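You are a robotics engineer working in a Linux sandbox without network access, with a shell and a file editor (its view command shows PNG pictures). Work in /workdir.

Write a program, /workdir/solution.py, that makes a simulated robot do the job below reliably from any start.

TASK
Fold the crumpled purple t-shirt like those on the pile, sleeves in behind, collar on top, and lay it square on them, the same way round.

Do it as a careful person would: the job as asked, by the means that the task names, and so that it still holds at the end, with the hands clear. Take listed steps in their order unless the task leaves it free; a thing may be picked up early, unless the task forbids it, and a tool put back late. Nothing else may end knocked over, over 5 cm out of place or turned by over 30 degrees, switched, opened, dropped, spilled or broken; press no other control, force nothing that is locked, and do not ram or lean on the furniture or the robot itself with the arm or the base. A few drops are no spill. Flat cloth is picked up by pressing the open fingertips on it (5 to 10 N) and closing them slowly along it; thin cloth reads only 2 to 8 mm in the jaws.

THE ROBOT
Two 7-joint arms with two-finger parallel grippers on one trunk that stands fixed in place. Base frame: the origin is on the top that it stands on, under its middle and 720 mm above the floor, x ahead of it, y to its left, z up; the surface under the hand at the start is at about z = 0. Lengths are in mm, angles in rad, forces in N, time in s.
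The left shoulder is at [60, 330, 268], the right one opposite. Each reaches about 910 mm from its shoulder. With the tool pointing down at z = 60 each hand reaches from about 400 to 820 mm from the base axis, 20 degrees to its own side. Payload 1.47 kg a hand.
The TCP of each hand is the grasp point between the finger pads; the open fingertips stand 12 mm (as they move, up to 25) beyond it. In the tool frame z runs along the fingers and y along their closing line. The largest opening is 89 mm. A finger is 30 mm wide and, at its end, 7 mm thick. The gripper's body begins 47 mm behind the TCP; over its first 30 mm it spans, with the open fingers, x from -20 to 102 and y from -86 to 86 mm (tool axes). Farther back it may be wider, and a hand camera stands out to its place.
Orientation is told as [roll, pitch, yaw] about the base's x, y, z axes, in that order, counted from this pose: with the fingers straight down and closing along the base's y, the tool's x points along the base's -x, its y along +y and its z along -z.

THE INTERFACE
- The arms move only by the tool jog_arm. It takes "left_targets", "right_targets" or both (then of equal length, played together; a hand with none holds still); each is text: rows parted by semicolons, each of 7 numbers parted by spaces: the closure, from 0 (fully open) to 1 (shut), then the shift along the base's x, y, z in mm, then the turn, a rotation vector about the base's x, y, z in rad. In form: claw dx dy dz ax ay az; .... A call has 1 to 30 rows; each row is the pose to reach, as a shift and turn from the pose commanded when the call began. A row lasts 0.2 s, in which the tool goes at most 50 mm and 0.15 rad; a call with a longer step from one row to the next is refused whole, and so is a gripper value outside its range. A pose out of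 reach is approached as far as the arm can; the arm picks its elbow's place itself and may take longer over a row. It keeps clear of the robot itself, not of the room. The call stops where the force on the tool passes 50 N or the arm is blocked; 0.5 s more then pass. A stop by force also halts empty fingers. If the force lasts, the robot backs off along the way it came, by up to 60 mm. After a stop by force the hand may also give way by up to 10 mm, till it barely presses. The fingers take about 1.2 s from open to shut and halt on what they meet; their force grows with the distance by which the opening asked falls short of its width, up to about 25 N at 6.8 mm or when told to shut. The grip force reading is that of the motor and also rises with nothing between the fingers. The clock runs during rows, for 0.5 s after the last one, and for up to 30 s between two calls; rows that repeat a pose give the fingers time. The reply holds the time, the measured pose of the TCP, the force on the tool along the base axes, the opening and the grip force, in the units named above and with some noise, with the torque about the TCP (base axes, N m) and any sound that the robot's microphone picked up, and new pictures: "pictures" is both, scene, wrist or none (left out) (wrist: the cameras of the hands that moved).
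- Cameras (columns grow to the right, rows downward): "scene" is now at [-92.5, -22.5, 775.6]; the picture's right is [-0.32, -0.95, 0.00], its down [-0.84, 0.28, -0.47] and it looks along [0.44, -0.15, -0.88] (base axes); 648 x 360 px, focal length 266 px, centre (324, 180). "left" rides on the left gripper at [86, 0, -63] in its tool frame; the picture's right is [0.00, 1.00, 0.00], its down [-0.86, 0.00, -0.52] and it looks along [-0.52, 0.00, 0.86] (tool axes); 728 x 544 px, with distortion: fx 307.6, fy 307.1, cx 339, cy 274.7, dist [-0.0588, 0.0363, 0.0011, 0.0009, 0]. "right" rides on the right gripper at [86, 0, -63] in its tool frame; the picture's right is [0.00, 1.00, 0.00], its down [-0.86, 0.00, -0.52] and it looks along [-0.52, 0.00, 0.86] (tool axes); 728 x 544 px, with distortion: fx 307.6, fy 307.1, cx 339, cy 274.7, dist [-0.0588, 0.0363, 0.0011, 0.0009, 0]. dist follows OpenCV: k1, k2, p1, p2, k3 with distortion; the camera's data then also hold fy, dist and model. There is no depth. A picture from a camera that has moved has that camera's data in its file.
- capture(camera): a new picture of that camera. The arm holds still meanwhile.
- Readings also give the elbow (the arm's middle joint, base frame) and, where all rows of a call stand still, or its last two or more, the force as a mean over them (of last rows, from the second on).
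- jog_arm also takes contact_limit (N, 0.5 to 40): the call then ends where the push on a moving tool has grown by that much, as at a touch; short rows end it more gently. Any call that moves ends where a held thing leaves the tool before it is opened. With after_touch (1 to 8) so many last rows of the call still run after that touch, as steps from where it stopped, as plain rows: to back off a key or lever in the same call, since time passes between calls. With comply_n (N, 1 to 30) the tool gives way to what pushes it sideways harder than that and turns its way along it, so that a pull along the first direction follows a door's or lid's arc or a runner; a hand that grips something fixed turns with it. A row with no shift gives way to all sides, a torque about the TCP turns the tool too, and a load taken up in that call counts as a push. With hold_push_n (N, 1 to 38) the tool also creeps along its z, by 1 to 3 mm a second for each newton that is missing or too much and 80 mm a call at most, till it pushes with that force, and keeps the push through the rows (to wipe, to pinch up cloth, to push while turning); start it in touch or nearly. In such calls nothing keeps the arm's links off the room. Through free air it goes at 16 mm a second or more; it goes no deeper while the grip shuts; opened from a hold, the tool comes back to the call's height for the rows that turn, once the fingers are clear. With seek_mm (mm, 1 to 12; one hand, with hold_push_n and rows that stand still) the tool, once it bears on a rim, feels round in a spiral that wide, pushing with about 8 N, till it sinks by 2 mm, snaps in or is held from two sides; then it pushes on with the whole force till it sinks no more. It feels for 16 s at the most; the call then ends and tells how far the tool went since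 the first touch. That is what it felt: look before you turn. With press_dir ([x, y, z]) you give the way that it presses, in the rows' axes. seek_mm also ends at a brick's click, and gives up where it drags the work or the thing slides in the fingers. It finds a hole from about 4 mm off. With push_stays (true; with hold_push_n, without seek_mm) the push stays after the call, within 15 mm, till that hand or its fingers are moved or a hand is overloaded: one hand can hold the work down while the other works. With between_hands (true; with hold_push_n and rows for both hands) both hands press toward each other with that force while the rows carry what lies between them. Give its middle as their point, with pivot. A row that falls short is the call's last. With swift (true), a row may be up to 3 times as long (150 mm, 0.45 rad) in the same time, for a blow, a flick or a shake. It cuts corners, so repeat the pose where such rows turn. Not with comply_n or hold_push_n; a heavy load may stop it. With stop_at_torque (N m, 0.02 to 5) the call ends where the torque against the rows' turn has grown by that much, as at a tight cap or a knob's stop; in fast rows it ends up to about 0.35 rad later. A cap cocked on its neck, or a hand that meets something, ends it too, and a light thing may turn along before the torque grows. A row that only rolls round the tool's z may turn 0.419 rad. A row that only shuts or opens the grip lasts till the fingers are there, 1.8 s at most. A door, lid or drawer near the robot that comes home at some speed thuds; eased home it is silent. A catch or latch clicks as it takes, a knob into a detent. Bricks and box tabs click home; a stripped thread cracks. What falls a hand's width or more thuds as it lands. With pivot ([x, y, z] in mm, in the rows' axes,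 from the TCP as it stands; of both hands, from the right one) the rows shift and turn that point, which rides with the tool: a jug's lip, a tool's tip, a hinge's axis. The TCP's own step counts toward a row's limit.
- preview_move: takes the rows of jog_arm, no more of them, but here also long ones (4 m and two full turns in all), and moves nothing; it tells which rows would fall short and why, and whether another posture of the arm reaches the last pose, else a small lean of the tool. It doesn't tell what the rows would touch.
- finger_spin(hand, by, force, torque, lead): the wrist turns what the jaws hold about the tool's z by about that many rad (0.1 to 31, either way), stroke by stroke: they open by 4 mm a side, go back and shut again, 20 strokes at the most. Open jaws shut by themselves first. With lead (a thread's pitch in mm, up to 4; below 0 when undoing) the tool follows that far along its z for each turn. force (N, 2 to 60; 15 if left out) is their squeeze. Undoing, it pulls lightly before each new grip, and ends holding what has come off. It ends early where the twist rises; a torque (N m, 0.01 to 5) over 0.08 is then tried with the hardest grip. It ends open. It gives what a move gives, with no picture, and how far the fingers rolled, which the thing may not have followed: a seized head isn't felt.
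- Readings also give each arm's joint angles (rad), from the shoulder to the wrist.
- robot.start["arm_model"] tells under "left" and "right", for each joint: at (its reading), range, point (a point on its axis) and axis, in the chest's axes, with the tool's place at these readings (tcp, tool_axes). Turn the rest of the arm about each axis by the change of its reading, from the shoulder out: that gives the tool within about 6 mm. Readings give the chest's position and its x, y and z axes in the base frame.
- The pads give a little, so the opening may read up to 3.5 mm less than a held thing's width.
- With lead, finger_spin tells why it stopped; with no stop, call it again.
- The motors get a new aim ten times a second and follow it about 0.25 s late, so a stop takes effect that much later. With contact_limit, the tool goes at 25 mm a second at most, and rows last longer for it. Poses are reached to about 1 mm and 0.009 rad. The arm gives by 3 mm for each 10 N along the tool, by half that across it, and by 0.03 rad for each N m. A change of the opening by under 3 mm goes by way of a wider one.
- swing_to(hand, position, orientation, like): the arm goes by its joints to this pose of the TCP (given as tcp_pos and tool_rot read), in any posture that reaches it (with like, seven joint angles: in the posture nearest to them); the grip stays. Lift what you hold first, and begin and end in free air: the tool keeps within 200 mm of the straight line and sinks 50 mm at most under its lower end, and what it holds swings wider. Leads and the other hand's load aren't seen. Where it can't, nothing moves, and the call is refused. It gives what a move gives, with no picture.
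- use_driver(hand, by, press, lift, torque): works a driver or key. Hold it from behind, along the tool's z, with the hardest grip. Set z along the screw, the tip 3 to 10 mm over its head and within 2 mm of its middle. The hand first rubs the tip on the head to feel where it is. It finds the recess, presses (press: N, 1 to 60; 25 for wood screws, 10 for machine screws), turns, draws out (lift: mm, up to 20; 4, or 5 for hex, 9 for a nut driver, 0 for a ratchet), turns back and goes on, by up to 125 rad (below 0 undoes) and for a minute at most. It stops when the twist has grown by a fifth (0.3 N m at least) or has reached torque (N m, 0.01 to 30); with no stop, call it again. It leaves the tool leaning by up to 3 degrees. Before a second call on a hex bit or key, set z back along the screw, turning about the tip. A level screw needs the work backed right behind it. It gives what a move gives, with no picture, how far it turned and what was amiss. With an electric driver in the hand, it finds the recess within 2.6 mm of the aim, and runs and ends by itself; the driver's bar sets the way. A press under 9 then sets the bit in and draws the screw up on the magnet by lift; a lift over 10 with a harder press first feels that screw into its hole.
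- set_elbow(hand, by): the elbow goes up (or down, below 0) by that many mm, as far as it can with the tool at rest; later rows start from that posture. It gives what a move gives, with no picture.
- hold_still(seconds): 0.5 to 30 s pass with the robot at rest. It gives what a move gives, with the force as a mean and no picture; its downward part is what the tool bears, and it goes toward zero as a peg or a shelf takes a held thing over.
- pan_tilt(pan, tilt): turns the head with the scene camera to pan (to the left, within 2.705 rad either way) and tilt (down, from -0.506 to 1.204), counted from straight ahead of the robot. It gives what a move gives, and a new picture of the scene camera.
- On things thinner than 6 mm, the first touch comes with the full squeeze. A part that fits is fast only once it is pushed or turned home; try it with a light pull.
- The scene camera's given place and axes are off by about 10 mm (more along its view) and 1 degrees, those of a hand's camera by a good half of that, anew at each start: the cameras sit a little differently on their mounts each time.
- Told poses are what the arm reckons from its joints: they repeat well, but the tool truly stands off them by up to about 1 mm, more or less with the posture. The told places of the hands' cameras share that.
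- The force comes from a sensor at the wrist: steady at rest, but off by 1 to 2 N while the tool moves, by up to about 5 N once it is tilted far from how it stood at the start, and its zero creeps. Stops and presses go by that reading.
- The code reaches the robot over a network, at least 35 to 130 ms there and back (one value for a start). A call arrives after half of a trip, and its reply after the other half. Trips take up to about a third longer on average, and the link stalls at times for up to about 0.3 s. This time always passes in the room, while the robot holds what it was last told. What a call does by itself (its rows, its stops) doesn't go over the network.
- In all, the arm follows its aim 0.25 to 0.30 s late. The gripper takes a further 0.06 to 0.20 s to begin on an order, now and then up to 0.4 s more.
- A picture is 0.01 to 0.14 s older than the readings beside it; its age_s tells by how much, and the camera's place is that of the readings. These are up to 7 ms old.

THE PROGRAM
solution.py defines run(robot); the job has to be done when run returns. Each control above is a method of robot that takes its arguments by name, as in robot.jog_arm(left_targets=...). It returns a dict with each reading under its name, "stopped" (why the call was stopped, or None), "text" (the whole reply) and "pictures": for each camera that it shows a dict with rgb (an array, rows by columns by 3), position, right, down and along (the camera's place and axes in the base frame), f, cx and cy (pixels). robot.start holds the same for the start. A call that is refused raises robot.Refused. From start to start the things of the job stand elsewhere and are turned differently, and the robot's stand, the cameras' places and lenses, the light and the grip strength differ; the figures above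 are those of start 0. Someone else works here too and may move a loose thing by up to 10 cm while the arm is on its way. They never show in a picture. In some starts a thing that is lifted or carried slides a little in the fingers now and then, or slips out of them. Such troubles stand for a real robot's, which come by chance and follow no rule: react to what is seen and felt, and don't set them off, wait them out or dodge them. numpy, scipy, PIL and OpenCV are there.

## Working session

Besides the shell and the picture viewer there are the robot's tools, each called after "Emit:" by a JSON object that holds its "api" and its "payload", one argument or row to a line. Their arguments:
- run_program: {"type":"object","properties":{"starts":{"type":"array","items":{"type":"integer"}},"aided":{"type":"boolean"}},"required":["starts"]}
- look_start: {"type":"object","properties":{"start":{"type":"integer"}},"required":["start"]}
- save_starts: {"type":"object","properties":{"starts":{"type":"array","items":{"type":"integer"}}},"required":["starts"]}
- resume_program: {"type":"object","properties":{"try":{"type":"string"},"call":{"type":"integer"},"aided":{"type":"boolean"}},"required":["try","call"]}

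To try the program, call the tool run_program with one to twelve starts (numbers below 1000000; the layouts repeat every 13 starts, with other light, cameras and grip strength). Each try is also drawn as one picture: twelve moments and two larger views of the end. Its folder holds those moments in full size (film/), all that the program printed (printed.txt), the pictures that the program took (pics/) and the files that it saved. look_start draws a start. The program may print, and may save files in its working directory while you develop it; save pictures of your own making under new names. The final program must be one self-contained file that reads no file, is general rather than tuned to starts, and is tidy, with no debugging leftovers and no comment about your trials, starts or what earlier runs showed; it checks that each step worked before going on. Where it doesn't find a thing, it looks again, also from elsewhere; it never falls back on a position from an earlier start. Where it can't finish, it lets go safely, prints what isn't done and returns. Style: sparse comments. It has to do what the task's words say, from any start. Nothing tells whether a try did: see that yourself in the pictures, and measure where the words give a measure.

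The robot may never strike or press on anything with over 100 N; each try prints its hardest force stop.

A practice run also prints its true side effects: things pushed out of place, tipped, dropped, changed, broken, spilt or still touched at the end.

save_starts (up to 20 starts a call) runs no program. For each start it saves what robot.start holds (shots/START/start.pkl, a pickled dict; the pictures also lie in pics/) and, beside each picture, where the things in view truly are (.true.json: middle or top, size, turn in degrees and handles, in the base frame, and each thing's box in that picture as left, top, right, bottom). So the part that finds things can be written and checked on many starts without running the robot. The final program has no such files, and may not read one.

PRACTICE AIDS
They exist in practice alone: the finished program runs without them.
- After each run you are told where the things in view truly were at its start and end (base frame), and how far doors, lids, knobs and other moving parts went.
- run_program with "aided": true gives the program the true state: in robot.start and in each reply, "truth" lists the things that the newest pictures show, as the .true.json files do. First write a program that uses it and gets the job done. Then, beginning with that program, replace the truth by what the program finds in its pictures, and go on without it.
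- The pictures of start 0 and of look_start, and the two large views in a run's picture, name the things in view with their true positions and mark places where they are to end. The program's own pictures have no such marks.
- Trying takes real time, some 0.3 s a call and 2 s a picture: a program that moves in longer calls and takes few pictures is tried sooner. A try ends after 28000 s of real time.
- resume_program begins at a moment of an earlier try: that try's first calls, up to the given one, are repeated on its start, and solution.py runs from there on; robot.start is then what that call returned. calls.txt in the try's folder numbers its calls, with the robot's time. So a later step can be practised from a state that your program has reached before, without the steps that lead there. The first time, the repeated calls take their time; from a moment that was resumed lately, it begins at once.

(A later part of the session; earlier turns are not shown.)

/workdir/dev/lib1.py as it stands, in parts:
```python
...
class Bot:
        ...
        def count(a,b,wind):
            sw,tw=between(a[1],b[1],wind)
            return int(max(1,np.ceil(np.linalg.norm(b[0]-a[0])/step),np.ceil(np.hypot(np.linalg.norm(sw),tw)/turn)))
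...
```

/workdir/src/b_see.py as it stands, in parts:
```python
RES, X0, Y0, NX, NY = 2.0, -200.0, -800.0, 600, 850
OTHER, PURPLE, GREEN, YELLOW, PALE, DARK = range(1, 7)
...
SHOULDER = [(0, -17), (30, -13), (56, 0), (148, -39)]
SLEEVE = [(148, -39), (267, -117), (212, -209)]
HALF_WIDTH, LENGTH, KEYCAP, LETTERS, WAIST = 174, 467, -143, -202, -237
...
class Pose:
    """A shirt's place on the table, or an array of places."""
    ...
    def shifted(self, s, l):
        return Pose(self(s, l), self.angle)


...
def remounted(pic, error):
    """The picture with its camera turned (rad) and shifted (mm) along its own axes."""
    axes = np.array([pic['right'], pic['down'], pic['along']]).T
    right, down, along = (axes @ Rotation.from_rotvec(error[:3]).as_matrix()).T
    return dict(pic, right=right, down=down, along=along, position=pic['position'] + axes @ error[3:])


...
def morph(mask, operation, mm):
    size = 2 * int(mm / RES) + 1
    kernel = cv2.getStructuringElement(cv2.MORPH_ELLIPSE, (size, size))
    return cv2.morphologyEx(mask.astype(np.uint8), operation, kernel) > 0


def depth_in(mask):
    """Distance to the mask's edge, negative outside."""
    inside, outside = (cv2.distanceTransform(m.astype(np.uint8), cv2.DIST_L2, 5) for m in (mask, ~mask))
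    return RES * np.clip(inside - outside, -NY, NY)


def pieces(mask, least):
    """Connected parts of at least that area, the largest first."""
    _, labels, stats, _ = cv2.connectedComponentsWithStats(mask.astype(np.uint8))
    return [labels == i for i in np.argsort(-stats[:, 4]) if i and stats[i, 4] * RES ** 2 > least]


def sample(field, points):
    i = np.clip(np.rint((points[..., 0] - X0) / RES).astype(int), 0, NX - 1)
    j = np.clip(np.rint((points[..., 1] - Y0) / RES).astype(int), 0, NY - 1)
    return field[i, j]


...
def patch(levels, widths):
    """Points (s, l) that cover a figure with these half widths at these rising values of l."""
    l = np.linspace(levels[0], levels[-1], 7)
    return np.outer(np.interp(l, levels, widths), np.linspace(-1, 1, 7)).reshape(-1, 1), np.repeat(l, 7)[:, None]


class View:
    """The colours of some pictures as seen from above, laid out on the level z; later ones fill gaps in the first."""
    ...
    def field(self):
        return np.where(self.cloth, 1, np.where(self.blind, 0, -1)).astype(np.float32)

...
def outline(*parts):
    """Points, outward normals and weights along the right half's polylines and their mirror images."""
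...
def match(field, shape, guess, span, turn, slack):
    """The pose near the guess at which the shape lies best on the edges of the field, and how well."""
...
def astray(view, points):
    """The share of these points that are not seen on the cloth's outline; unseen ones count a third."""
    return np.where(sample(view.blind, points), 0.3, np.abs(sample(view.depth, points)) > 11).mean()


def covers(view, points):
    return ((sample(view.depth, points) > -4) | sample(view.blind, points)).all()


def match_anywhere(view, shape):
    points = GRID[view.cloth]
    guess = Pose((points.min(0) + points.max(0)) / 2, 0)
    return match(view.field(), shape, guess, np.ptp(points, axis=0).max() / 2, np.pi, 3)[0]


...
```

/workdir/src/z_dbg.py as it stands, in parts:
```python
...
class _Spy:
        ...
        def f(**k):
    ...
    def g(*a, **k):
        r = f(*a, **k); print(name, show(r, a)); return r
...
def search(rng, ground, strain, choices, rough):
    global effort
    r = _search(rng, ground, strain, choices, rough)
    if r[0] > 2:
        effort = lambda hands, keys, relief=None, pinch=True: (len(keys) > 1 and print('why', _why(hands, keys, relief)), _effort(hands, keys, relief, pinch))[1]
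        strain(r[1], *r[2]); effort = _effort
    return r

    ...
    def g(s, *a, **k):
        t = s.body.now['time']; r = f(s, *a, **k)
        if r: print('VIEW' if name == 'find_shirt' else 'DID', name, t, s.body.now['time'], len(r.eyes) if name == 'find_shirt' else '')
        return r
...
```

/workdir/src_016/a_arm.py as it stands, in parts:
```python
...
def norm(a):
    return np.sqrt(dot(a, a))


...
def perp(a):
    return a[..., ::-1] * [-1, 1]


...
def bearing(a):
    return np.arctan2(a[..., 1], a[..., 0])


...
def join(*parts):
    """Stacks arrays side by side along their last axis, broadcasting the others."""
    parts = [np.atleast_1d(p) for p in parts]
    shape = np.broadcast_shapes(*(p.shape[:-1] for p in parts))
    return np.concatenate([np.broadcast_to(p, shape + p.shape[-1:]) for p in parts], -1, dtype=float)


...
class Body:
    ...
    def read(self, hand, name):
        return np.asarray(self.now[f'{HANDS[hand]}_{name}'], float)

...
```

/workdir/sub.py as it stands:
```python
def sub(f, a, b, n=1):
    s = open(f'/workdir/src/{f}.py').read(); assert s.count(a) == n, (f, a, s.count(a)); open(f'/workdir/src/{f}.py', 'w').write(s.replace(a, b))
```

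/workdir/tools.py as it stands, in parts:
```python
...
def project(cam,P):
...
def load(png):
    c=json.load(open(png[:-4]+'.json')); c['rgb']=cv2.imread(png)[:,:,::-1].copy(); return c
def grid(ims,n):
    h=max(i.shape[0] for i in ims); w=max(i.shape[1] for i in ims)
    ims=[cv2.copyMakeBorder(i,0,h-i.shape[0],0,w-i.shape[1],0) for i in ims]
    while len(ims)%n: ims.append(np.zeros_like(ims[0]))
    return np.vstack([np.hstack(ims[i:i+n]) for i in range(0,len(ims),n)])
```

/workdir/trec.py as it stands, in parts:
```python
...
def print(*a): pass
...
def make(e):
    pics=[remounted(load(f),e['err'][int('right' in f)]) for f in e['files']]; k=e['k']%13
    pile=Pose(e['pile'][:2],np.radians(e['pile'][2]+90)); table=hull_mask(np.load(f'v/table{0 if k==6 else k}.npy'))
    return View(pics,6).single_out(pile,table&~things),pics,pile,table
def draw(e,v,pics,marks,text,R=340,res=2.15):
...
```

```bash
cd /workdir && cat > mkset2.py <<'E'
import sys,re,glob
from tools import *
out=pickle.load(open('set.pkl','rb')); out=[e for e in out if e['name'][:2] in('16','19')]
for run in ('013','014','015'):
  for d in sorted(glob.glob(f'runs/{run}_start*')):
    k=int(d.split('start')[1]); T=open(d+'/log.txt').read(); m=re.search(r'mount_errors \[\[(.*?)\]\n \[(.*?)\]\]',T)
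    err=np.array([[float(x) for x in g.split()] for g in m.groups()])/[57,57,57,1,1,1] if m else np.zeros((2,6))
    pics=sorted(glob.glob(d+'/pics/*.png')); nums=[int(p.split('/')[-1][:3]) for p in pics if 'scene' not in p]; caps=[x for x in nums if nums.count(x)==1]
    L=T.split('\n'); last=None; pile=None; f=None; cnt=0
    if sum('>> taken' in l for l in L)!=len(caps): print(d,'mismatch',sum('>> taken' in l for l in L),len(caps)); continue
    for l in L:
        if '>> taken' in l: n=caps.pop(0); f=[p for p in pics if int(p.split('/')[-1][:3])==n][-1]
        elif l.startswith('#'): f=None
        m=re.match(r'   truth pile (\[.*\]) (.*)',l)
        if m and eval(m.group(1))[2]>20: pile=(*eval(m.group(1))[:2],float(m.group(2)))
        if l.startswith('   truth {') and f and pile:
            t=eval(l[9:]); P=np.array(t['own_corners']+[t['neck']]); c=json.load(open(f[:-4]+'.json'))
            uv=project(c,P)
            if last is not None and np.abs(P-last).max()<15: continue
            if c['position'][2]<300 or not((uv>10)&(uv<[718,430])).all() or P[:,2].min()>30: continue
            last=P; cnt+=1
            if cnt>1: out.append(dict(name=f'{run[1:]}s{k} {n}',files=[f],err=err,pile=pile,k=k,truth=t,after='?'))
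pickle.dump(out,open('set.pkl','wb')); print(len(out))
E
python mkset2.py
```

```text
runs/013_start103 mismatch 0 5
runs/013_start116 mismatch 0 5
runs/013_start12 mismatch 0 3
runs/013_start20 mismatch 0 4
runs/013_start25 mismatch 0 5
runs/013_start38 mismatch 0 5
runs/013_start51 mismatch 0 5
runs/013_start64 mismatch 0 4
runs/013_start7 mismatch 0 4
runs/013_start77 mismatch 0 1
runs/013_start90 mismatch 0 2
323
```

```bash
cd /workdir && python - <<'E'
from sub import sub
sub('b_see','''        parts = pieces(self.cloth & (depth_in(table) > -80), 6000)
''','''        inside = depth_in(table)
        parts = pieces(morph(self.cloth & (inside > np.where(self.kind == PURPLE, -80, 10)), cv2.MORPH_OPEN, 2), 6000)
''')
E
cat > pre.py <<'E'
import sys,pickle,zlib
from trec import *
S=pickle.load(open('set.pkl','rb')); out={}
for e in S[int(sys.argv[1])::2]:
    v,pics,pile,table=make(e)
    if not v.cloth.any(): continue
    out[e['name']]=zlib.compress(pickle.dumps(dict(cloth=v.cloth,blind=v.blind,kind=v.kind,yellow=v.yellow,white=v.white)),1)
pickle.dump(out,open(f'pre{sys.argv[1]}.pkl','wb'))
E
time (python pre.py 0 & python pre.py 1; wait); ls -la pre*.pkl
```

```text
-rw-r--r-- 1 agent agent 5139242 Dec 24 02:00 pre0.pkl
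-rw-r--r-- 1 agent agent 5163861 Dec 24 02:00 pre1.pkl
real	0m18.577s
user	0m34.674s
sys	0m1.900s
```

```bash
cd /workdir && cat > rec3.py <<'E'
import sys,pickle,zlib,time
from trec import *
S={e['name']:e for e in pickle.load(open('set.pkl','rb'))}
PRE={**pickle.load(open('pre0.pkl','rb')),**pickle.load(open('pre1.pkl','rb'))}
def getv(n):
    v=View.__new__(View); v.__dict__.update(pickle.loads(zlib.decompress(PRE[n]))); v.depth=depth_in(v.cloth); v.z=6; return v
def half(a,k): return np.split(a,2)[k]
NECK=outline((SHOULDER[:3],1)); SH=outline((SHOULDER[2:],1)); SL=outline((SLEEVE[:2],1),(SLEEVE[1:],0.7))
def W(a,w): return a*[1,1,1,1,w]
if __name__=='__main__':
    out={}
    for n in list(PRE)[int(sys.argv[1])::2]:
        v=getv(n); c=[]
        for k in (0,1):
            c.append(match_anywhere(v,np.vstack([W(NECK,3),W(half(SH,k),2),W(half(SH,1-k),1),W(half(SL,k),1)])))
        c.append(match_anywhere(v,np.vstack([W(NECK,3),W(SH,2)])))
        c.append(match_anywhere(v, outline((SHOULDER, 2), (SLEEVE[:2], 1), (SLEEVE[1:], 0.5))))
        h=[match_anywhere(v,outline(([(HALF_WIDTH, L), (HALF_WIDTH, 0), (0, 0)], 1))) for L in (200,120)]
        out[n]=([(p.at,p.angle) for p in c],[(p.at,p.angle) for p in h])
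    pickle.dump(out,open(f'/tmp/c{sys.argv[1]}.pkl','wb'))
E
time (python rec3.py 0 & python rec3.py 1; wait)
```

```text
real	4m57.432s
user	9m43.052s
sys	0m0.127s
```

```bash
cd /workdir && cat > rec4.py <<'E'
from rec3 import *
import builtins
C={**pickle.load(open('/tmp/c0.pkl','rb')),**pickle.load(open('/tmp/c1.pkl','rb'))}
def ast(v,P,tol): return float(np.where(sample(v.blind,P),0.3,np.abs(sample(v.depth,P))>tol).mean())
def feats(v,p):
    f=lambda a:p(*a[:,:2].T)
    N=f(NECK); 
    return dict(neck=ast(v,N,7),nrms=float(np.sqrt((np.where(sample(v.blind,N),5,sample(v.depth,N))**2).mean())),sh=[ast(v,f(half(SH,k)),10) for k in (0,1)],sh2=[ast(v,f(half(SH,k)),22) for k in (0,1)],sl=[ast(v,f(half(SL,k)),12) for k in (0,1)],
       cov=float(((sample(v.depth,p(*patch((-150,-75),(120,120))))>-4)|sample(v.blind,p(*patch((-150,-75),(120,120))))).mean()),
       pts=sample(v.depth,p([-56,56],-5)).min(), dip=float(sample(v.depth,p([-56,56],-3)).mean()-sample(v.depth,p(0,-3))))
if __name__=='__main__':
  rows=[]
  for n in C:
    v=getv(n); t=S[n]['truth']; old=Pose(*C[n][0][3])
    sh,sl=(old(*outline((line, 1))[:, :2].T) for line in (SHOULDER, SLEEVE))
    ok=astray(v,sh)<0.19 and min(astray(v,x) for x in np.split(sl,2))<0.25 and covers(v,old(*patch((-150,-75),(120,120)))) and covers(v,old([-56,56],-5))
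    rows.append((n,ok,[(float(norm(Pose(*c)(0,-20)-t['neck'][:2])),feats(v,Pose(*c))) for c in C[n][0]]))
  pickle.dump(rows,open('/tmp/rows.pkl','wb'))
  good=lambda r,i:r[2][i][0]<30
  builtins.print(len(rows),'old accept',sum(r[1] for r in rows),'of them good',sum(r[1] and good(r,3) for r in rows))
  for i in range(4): builtins.print(i,sum(good(r,i) for r in rows))
  builtins.print('any',sum(any(good(r,i) for i in range(4)) for r in rows),'any01',sum(any(good(r,i) for i in range(2)) for r in rows),'any012',sum(any(good(r,i) for i in range(3)) for r in rows))
E
python rec4.py
```

```text
323 old accept 47 of them good 46
0 83
1 80
2 82
3 105
any 124 any01 112 any012 116
```

```bash
cd /workdir && cat > rec5.py <<'E'
from rec4 import *
rows=pickle.load(open('/tmp/rows.pkl','rb')); ims=[]
def show(n,p,txt,shape=None):
    e=S[n]; pics=[remounted(load(f),e['err'][int('right' in f)]) for f in e['files']]
    P=p(*(np.vstack([NECK,SH,SL]) if shape is None else shape)[:,:2].T)
    return draw(e,getv(n),pics,[(P[::1],(0,0,255))],txt,R=320,res=3.0)
if __name__=='__main__':
  for n,ok,c in rows:
    g=[i for i in range(4) if c[i][0]<30]
    if ok or not g: continue
    i=min(g,key=lambda i:c[i][1]['neck']+min(c[i][1]['sh'])); f=c[i][1]
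    ims.append(show(n,Pose(*C[n][0][i]),[f"{g} n{f['neck']:.1f} s{min(f['sh']):.1f},{max(f['sh2']):.1f} l{min(f['sl']):.1f}",f"c{f['cov']:.2f} d{f['dip']:.0f}"]))
  cv2.imwrite('v/a.png',grid(ims[:40],8));cv2.imwrite('v/b.png',grid(ims[40:],8))
E
python rec5.py
```

```text
(no output)
```

View /workdir/v/a.png

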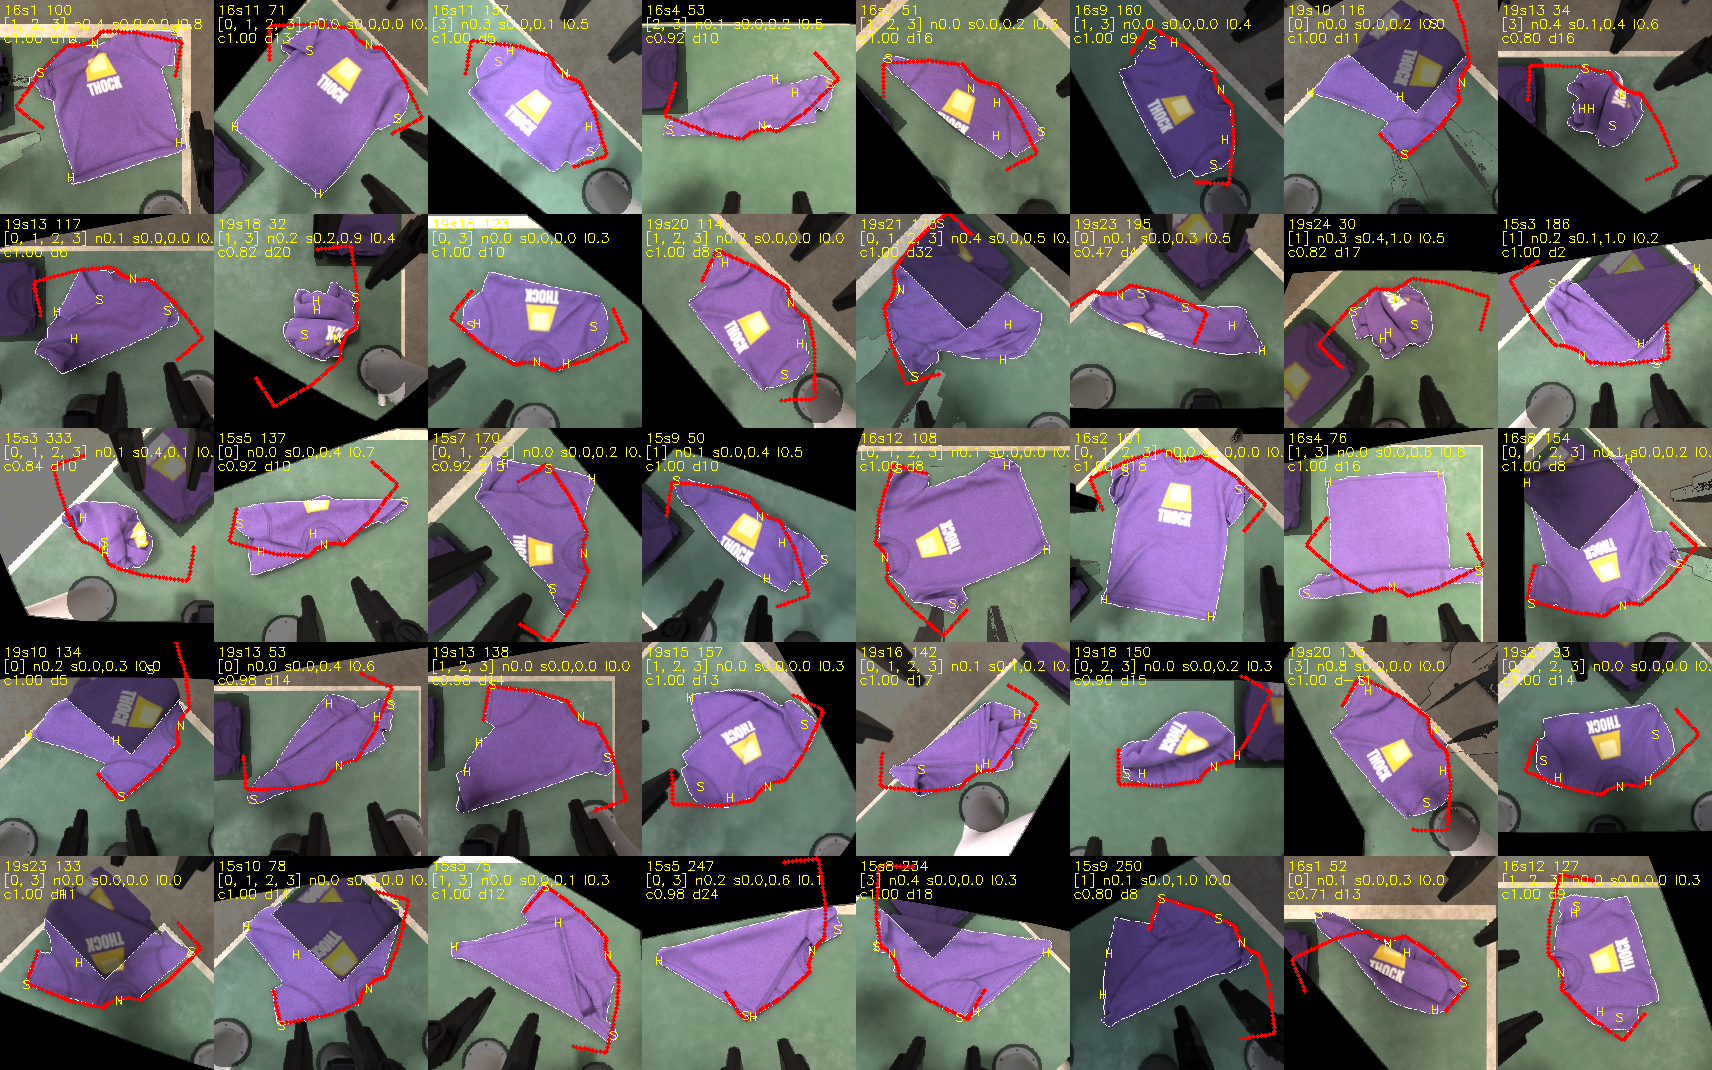

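View /workdir/v/b.png

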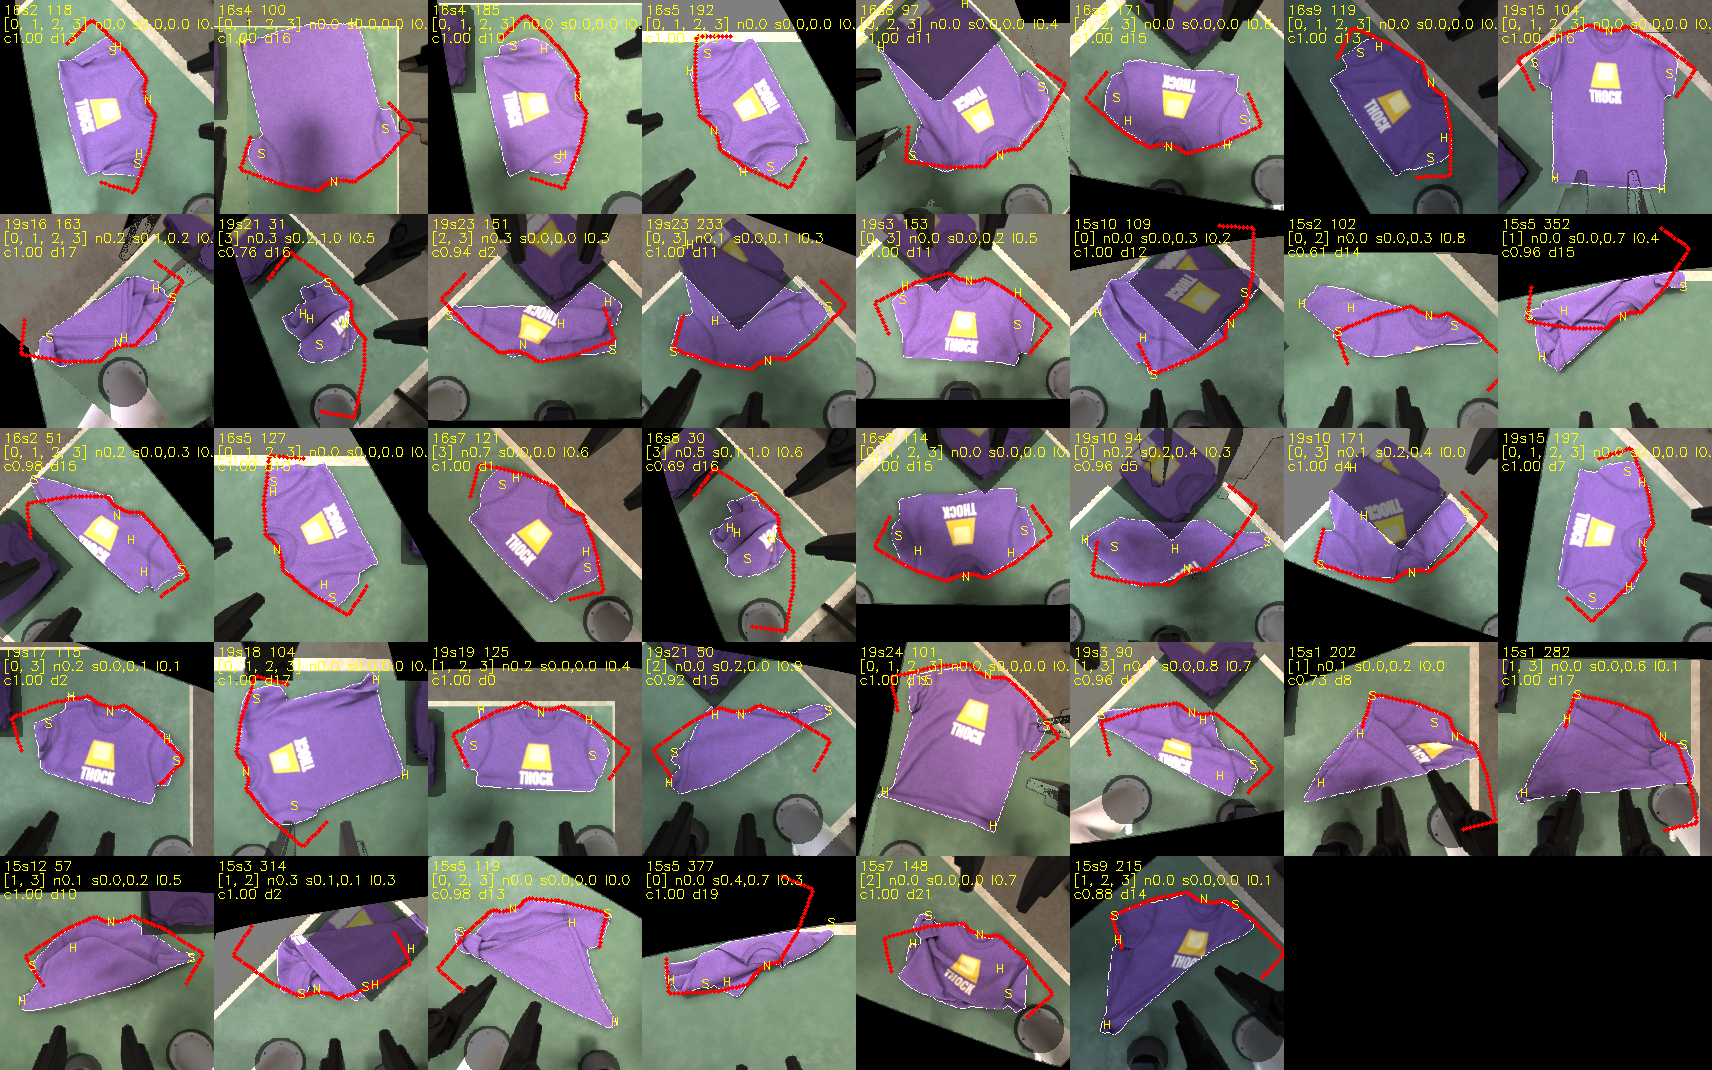

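```bash
cd /workdir && cat > rec6.py <<'E'
from rec5 import *
P=builtins.print
def ev(rule,idx,showit=False):
    tp=fp=0; ims=[]; lost=0
    for n,ok,c in rows:
        a=[i for i in idx if rule(c[i][1])]
        if not a: lost+=ok; continue
        i=min(a,key=lambda i:c[i][1]['neck']+sum(c[i][1]['sh'])+0.5*min(c[i][1]['sl'])); f=c[i][1]
        if c[i][0]<35: tp+=1
        else:
            fp+=1
            if showit: ims.append(show(n,Pose(*C[n][0][i]),[f"{i} n{f['neck']:.1f} s{min(f['sh']):.1f},{max(f['sh2']):.1f} l{min(f['sl']):.1f}",f"c{f['cov']:.2f} d{f['dip']:.0f}"]))
    if ims: cv2.imwrite('v/a.png',grid(ims[:48],8))
    return tp,fp,int(lost)
if __name__=='__main__':
  for idx in ((3,),(0,1),(0,1,2),(0,1,3),(0,1,2,3)):
    for nk,s2,cov,dip in ((0.11,0.2,0.85,6),(0.11,0.35,0.85,6),(0.21,0.35,0.85,6),(0.21,0.35,0.85,3),(0.21,0.45,0.85,8),(0.31,0.35,0.85,3)):
        P(idx,nk,s2,cov,dip,ev(lambda f:f['neck']<nk and min(f['sh'])<0.15 and max(f['sh2'])<s2 and f['cov']>cov and f['dip']>dip,idx))
  ev(lambda f:f['neck']<0.21 and min(f['sh'])<0.15 and max(f['sh2'])<0.35 and f['cov']>0.85 and f['dip']>3,(0,1,2,3),True)
E
python rec6.py
```

```text
(3,) 0.11 0.2 0.85 6 (62, 9, 9)
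(3,) 0.11 0.35 0.85 6 (68, 13, 9)
(3,) 0.21 0.35 0.85 6 (70, 15, 9)
(3,) 0.21 0.35 0.85 3 (71, 22, 9)
(3,) 0.21 0.45 0.85 8 (68, 9, 9)
(3,) 0.31 0.35 0.85 3 (72, 24, 9)
(0, 1) 0.11 0.2 0.85 6 (69, 13, 4)
(0, 1) 0.11 0.35 0.85 6 (79, 21, 4)
(0, 1) 0.21 0.35 0.85 6 (82, 26, 4)
(0, 1) 0.21 0.35 0.85 3 (84, 36, 2)
(0, 1) 0.21 0.45 0.85 8 (84, 20, 4)
(0, 1) 0.31 0.35 0.85 3 (85, 36, 2)
(0, 1, 2) 0.11 0.2 0.85 6 (72, 14, 4)
(0, 1, 2) 0.11 0.35 0.85 6 (82, 22, 4)
(0, 1, 2) 0.21 0.35 0.85 6 (85, 27, 4)
(0, 1, 2) 0.21 0.35 0.85 3 (88, 37, 2)
(0, 1, 2) 0.21 0.45 0.85 8 (88, 20, 4)
(0, 1, 2) 0.31 0.35 0.85 3 (89, 38, 2)
(0, 1, 3) 0.11 0.2 0.85 6 (71, 16, 4)
(0, 1, 3) 0.11 0.35 0.85 6 (81, 24, 4)
(0, 1, 3) 0.21 0.35 0.85 6 (84, 29, 4)
(0, 1, 3) 0.21 0.35 0.85 3 (87, 39, 2)
(0, 1, 3) 0.21 0.45 0.85 8 (86, 21, 4)
(0, 1, 3) 0.31 0.35 0.85 3 (89, 39, 2)
(0, 1, 2, 3) 0.11 0.2 0.85 6 (73, 16, 4)
(0, 1, 2, 3) 0.11 0.35 0.85 6 (82, 24, 4)
(0, 1, 2, 3) 0.21 0.35 0.85 6 (85, 29, 4)
(0, 1, 2, 3) 0.21 0.35 0.85 3 (89, 39, 2)
(0, 1, 2, 3) 0.21 0.45 0.85 8 (89, 21, 4)
(0, 1, 2, 3) 0.31 0.35 0.85 3 (91, 40, 2)
```

View /workdir/v/a.png

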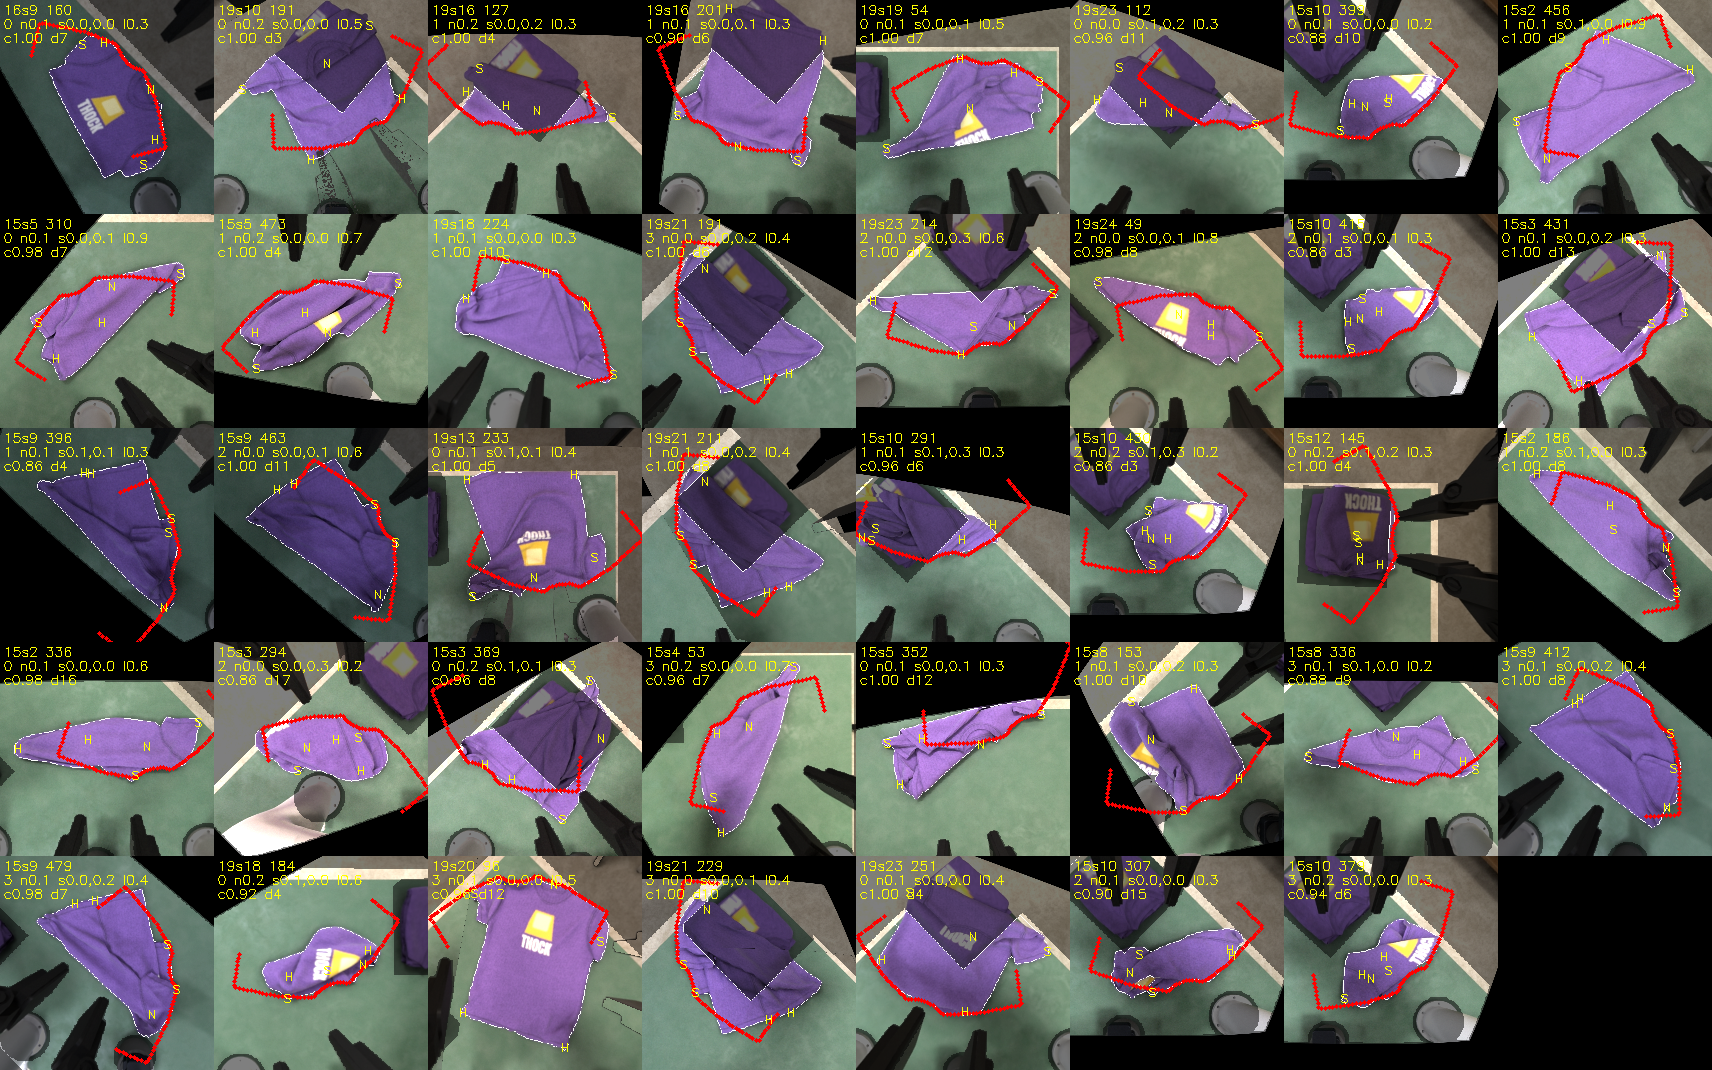

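```bash
cd /workdir && cat > rec7.py <<'E'
from rec6 import *
rule=lambda f:f['neck']<0.31 and min(f['sh'])<0.15 and max(f['sh2'])<0.45 and f['cov']>0.85 and f['dip']>3
T,F=[],[]
for n,ok,c in rows:
    a=[i for i in (0,1) if rule(c[i][1])]
    if not a: continue
    i=min(a,key=lambda i:c[i][1]['neck']+sum(c[i][1]['sh'])+0.5*min(c[i][1]['sl']))
    e=S[n]; p=Pose(*C[n][0][i]); pic=remounted(load(e['files'][0]),e['err'][int('right' in e['files'][0])])
    s,l=np.meshgrid(np.arange(-90,90.),np.arange(15,-85.,-1))
    im=cv2.remap(pic['rgb'],project(pic,join(p(s,l),6).astype(np.float32)),None,cv2.INTER_LINEAR)[:,:,::-1]
    im=np.clip(im*(150/np.median(im[60:,:,0])),0,255).astype(np.uint8); cv2.putText(im,n,(2,96),0,0.35,(0,255,255),1)
    (T if c[i][0]<35 else F).append(im)
cv2.imwrite('v/a.png',np.vstack([grid(T,10),np.full((8,1800,3),255,np.uint8),grid(F,10)]))
E
python rec7.py
```

```text
(no output)
```

View /workdir/v/a.png

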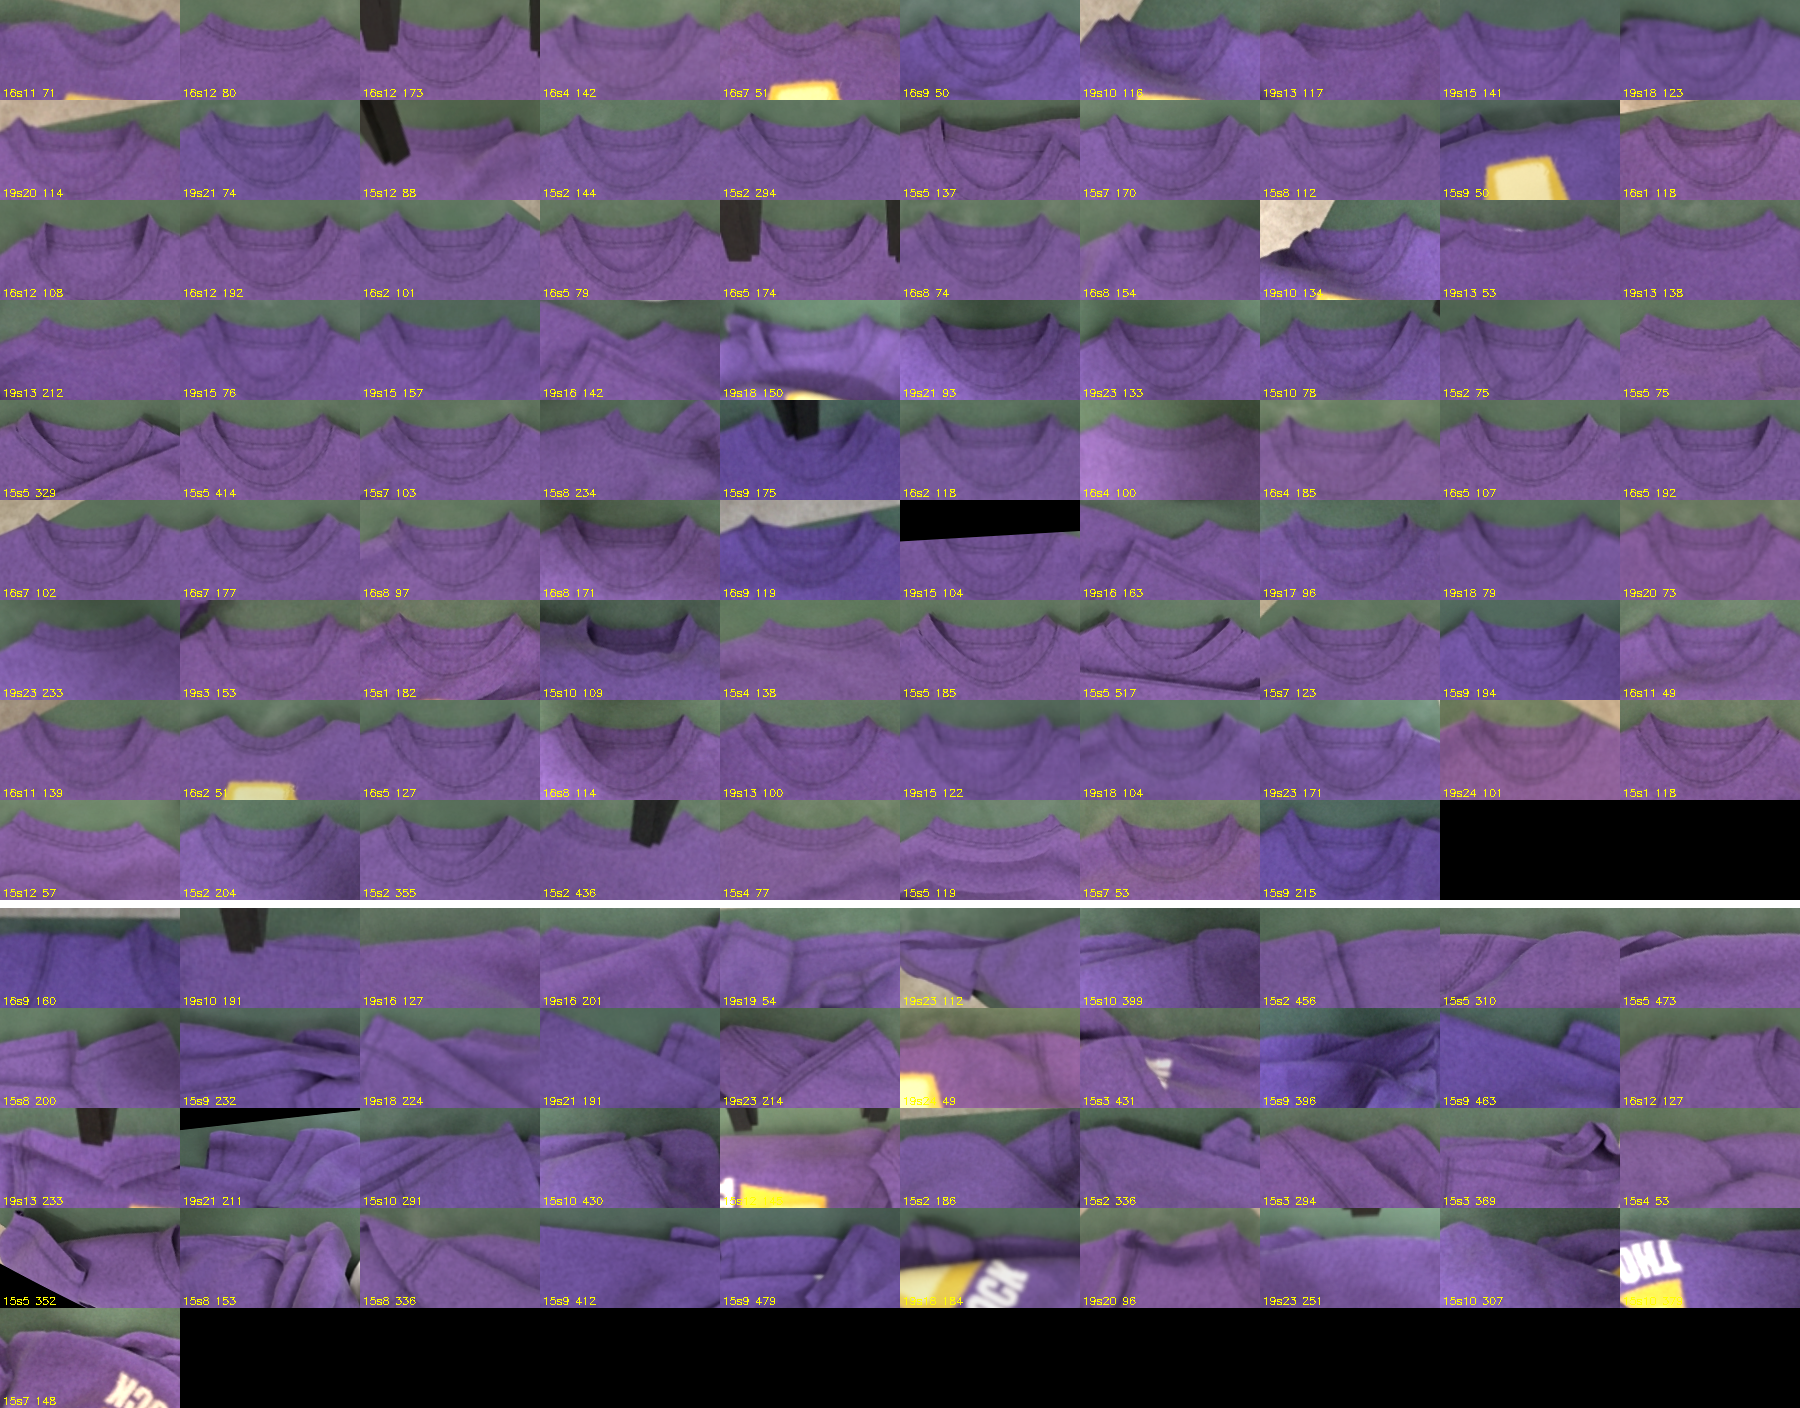

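```bash
cd /workdir && cat > rec8.py <<'E'
from rec6 import *
rule=lambda f:f['neck']<0.11 and min(f['sh'])<0.15 and max(f['sh2'])<0.2 and f['cov']>0.85 and f['dip']>8
M=[]
fine=outline(([(0,-17),(25,-15),(42,-9),(55,0),(68,-16),(90,-23)],1))
s,l=np.meshgrid(np.arange(-280,281.),np.arange(15,-230.,-1))
for n,ok,c in rows:
    a=[i for i in (0,1) if rule(c[i][1]) and c[i][0]<25]
    if not a: continue
    v=getv(n); p,q=match(v.field(),fine,Pose(*C[n][0][a[0]]),8,0.06,2)
    if q>0.8: M.append(sample(v.field(),p(s,l)))
M=np.array(M); P(len(M)); m=M.mean(0); m=(m+m[:,::-1])/2
for x in list(range(0,100,5))+list(range(100,280,15)):
    col=m[:,280+x]; P(x,15-np.argmax(col>0),end='; ')
cv2.imwrite('v/a.png',cv2.resize((m*127+127).astype(np.uint8),None,fx=2,fy=2))
E
python rec8.py
```

```text
42
0 -17; 5 -17; 10 -17; 15 -16; 20 -16; 25 -15; 30 -14; 35 -13; 40 -11; 45 -9; 50 -7; 55 -4; 60 -6; 65 -11; 70 -14; 75 -17; 80 -19; 85 -21; 90 -23; 95 -25; 100 -27; 115 -35; 130 -40; 145 -46; 160 -53; 175 -61; 190 -71; 205 -81; 220 -94; 235 -109; 250 -118; 265 15; 
```

```bash
cd /workdir && cat > rec9.py <<'E'
from rec6 import *
def chords(view, least, most):
    contours = cv2.findContours(view.cloth.T.astype(np.uint8), cv2.RETR_EXTERNAL, cv2.CHAIN_APPROX_NONE)[0]
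    points = np.vstack(contours)[::2, 0] * RES + [X0, Y0]
    spans = norm(points[:, None] - points)
    a, b = (points[i] for i in np.nonzero((spans > least) & (spans < most)))
    return (a + b) / 2, bearing(perp(a - b)), norm(a - b)
COLLAR=np.array([(8,-17),(22,-15),(34,-13),(45,-9),(51,-6),(56,-3),(62,-8),(68,-13),(78,-18),(88,-22)])
SHL=np.array([(100,-27),(115,-34),(130,-40),(145,-46)]); SLV=np.array([(170,-58),(200,-77),(228,-100),(255,-120),(243,-150),(228,-180)])
def neck(v):
    at,ang,_=chords(v,100,122); p=Pose(at,ang).shifted(0,3)
    def off(line,k,cap,unseen):
        P=p(k*line[:,:1],line[:,1:]); return np.where(sample(v.blind,P),unseen,np.minimum(np.abs(sample(v.depth,P)),cap))
    col=np.sqrt(np.mean([off(COLLAR,k,15,5)**2 for k in (1,-1)],(0,1)))
    sh=np.array([off(SHL,k,40,12).mean(0) for k in (1,-1)]); sl=np.array([off(SLV,k,30,15).mean(0) for k in (1,-1)])
    d=lambda s,l:sample(v.depth,p(s,l))
    prom=np.array([d(k*56,-8)-(d(k*32,-8)+d(k*80,-8))/2 for k in (1,-1)])
    Q=p(*patch((-150,-75),(120,120))); cov=((sample(v.depth,Q)>-4)|sample(v.blind,Q)).mean(0)
    return p,dict(col=col,sh0=sh.min(0),sh1=sh.max(0),sl=sl.min(0),pr0=prom.min(0),pr1=prom.max(0),cov=cov)
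if __name__=='__main__':
  out=[]
  for n in PRE:
    v=getv(n); p,f=neck(v)
    cost=f['col']+0.15*f['sh0']+0.05*f['sh1']+0.04*f['sl']-0.2*np.minimum(f['pr0'],11)+10*(1-f['cov'])
    k=np.argsort(cost)[:300]
    out.append((n,p.at[k],p.angle[k],{a:b[k] for a,b in f.items()},norm(p(0,-20)[k]-S[n]['truth']['neck'][:2])))
  pickle.dump(out,open('/tmp/neck.pkl','wb'))
E
time python rec9.py; cat > rec10.py <<'E'
from rec9 import *
D=pickle.load(open('/tmp/neck.pkl','rb'))
def run(fn):
    R=[]
    for n,at,ang,f,err in D:
        c=fn(f); i=c.argmin(); R.append((c[i],err[i]<35,n,Pose(at[i],ang[i]),{a:b[i] for a,b in f.items()}))
    R.sort(key=lambda r:r[0]); good=np.array([r[1] for r in R]); fp=np.cumsum(~good)
    return R,[(int(good[fp<=k].sum()),round(float(R[(fp<=k).sum()-1][0]),1)) for k in (0,2,5,10,20)]
if __name__=='__main__':
  for w in ((0.15,0.05,0.04,0.2,0),(0.15,0.05,0.04,0,0),(0.15,0.05,0.04,0.4,0),(0.15,0.05,0.04,0.2,0.2),(0.15,0.1,0.1,0.3,0),(0.3,0.1,0.05,0.3,0),(0.1,0.1,0,0.3,0),(0,0,0,0.3,0)):
    R,s=run(lambda f:f['col']+w[0]*f['sh0']+w[1]*f['sh1']+w[2]*f['sl']-w[3]*np.minimum(f['pr0'],11)-w[4]*np.minimum(f['pr1'],11)+10*(1-f['cov'])); P(w,s)
E
python rec10.py
```

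```text
(0.15, 0.05, 0.04, 0.2, 0) [(83, 4.9), (84, 5.1), (85, 5.4), (85, 5.8), (90, 6.5)]
(0.15, 0.05, 0.04, 0, 0) [(80, 6.1), (81, 6.2), (84, 6.8), (86, 6.9), (88, 7.3)]
(0.15, 0.05, 0.04, 0.4, 0) [(82, 3.1), (82, 3.1), (84, 3.5), (86, 4.3), (90, 5.0)]
(0.15, 0.05, 0.04, 0.2, 0.2) [(82, 2.7), (83, 3.0), (85, 3.3), (87, 3.8), (91, 4.4)]
(0.15, 0.1, 0.1, 0.3, 0) [(82, 5.6), (82, 5.7), (82, 6.1), (86, 6.5), (92, 7.6)]
(0.3, 0.1, 0.05, 0.3, 0) [(81, 5.4), (81, 5.6), (85, 6.4), (86, 7.0), (94, 8.2)]
(0.1, 0.1, 0, 0.3, 0) [(78, 3.5), (80, 3.8), (83, 4.0), (84, 4.7), (89, 5.5)]
(0, 0, 0, 0.3, 0) [(72, 1.1), (73, 1.5), (80, 1.9), (83, 2.4), (86, 2.8)]
real	0m4.582s
user	0m4.675s
sys	0m0.120s
```

```bash
cd /workdir && cat > rec11.py <<'E'
from rec10 import *
R,s=run(lambda f:f['col']+0.15*f['sh0']+0.05*f['sh1']+0.04*f['sl']-0.2*np.minimum(f['pr0'],11)+10*(1-f['cov']))
sh=np.array([(k*a,b) for k in (1,-1) for a,b in [*COLLAR[::3],(128,-59)]])
ims=[show(n,p,[f"{c:.1f} {'T' if g else 'FALSE'} s{f['sh1']:.0f} c{f['cov']:.2f}"],sh) for c,g,n,p,f in R[52:100]]
cv2.imwrite('v/a.png',grid(ims,8))
E
python rec11.py
```

```text
(no output)
```

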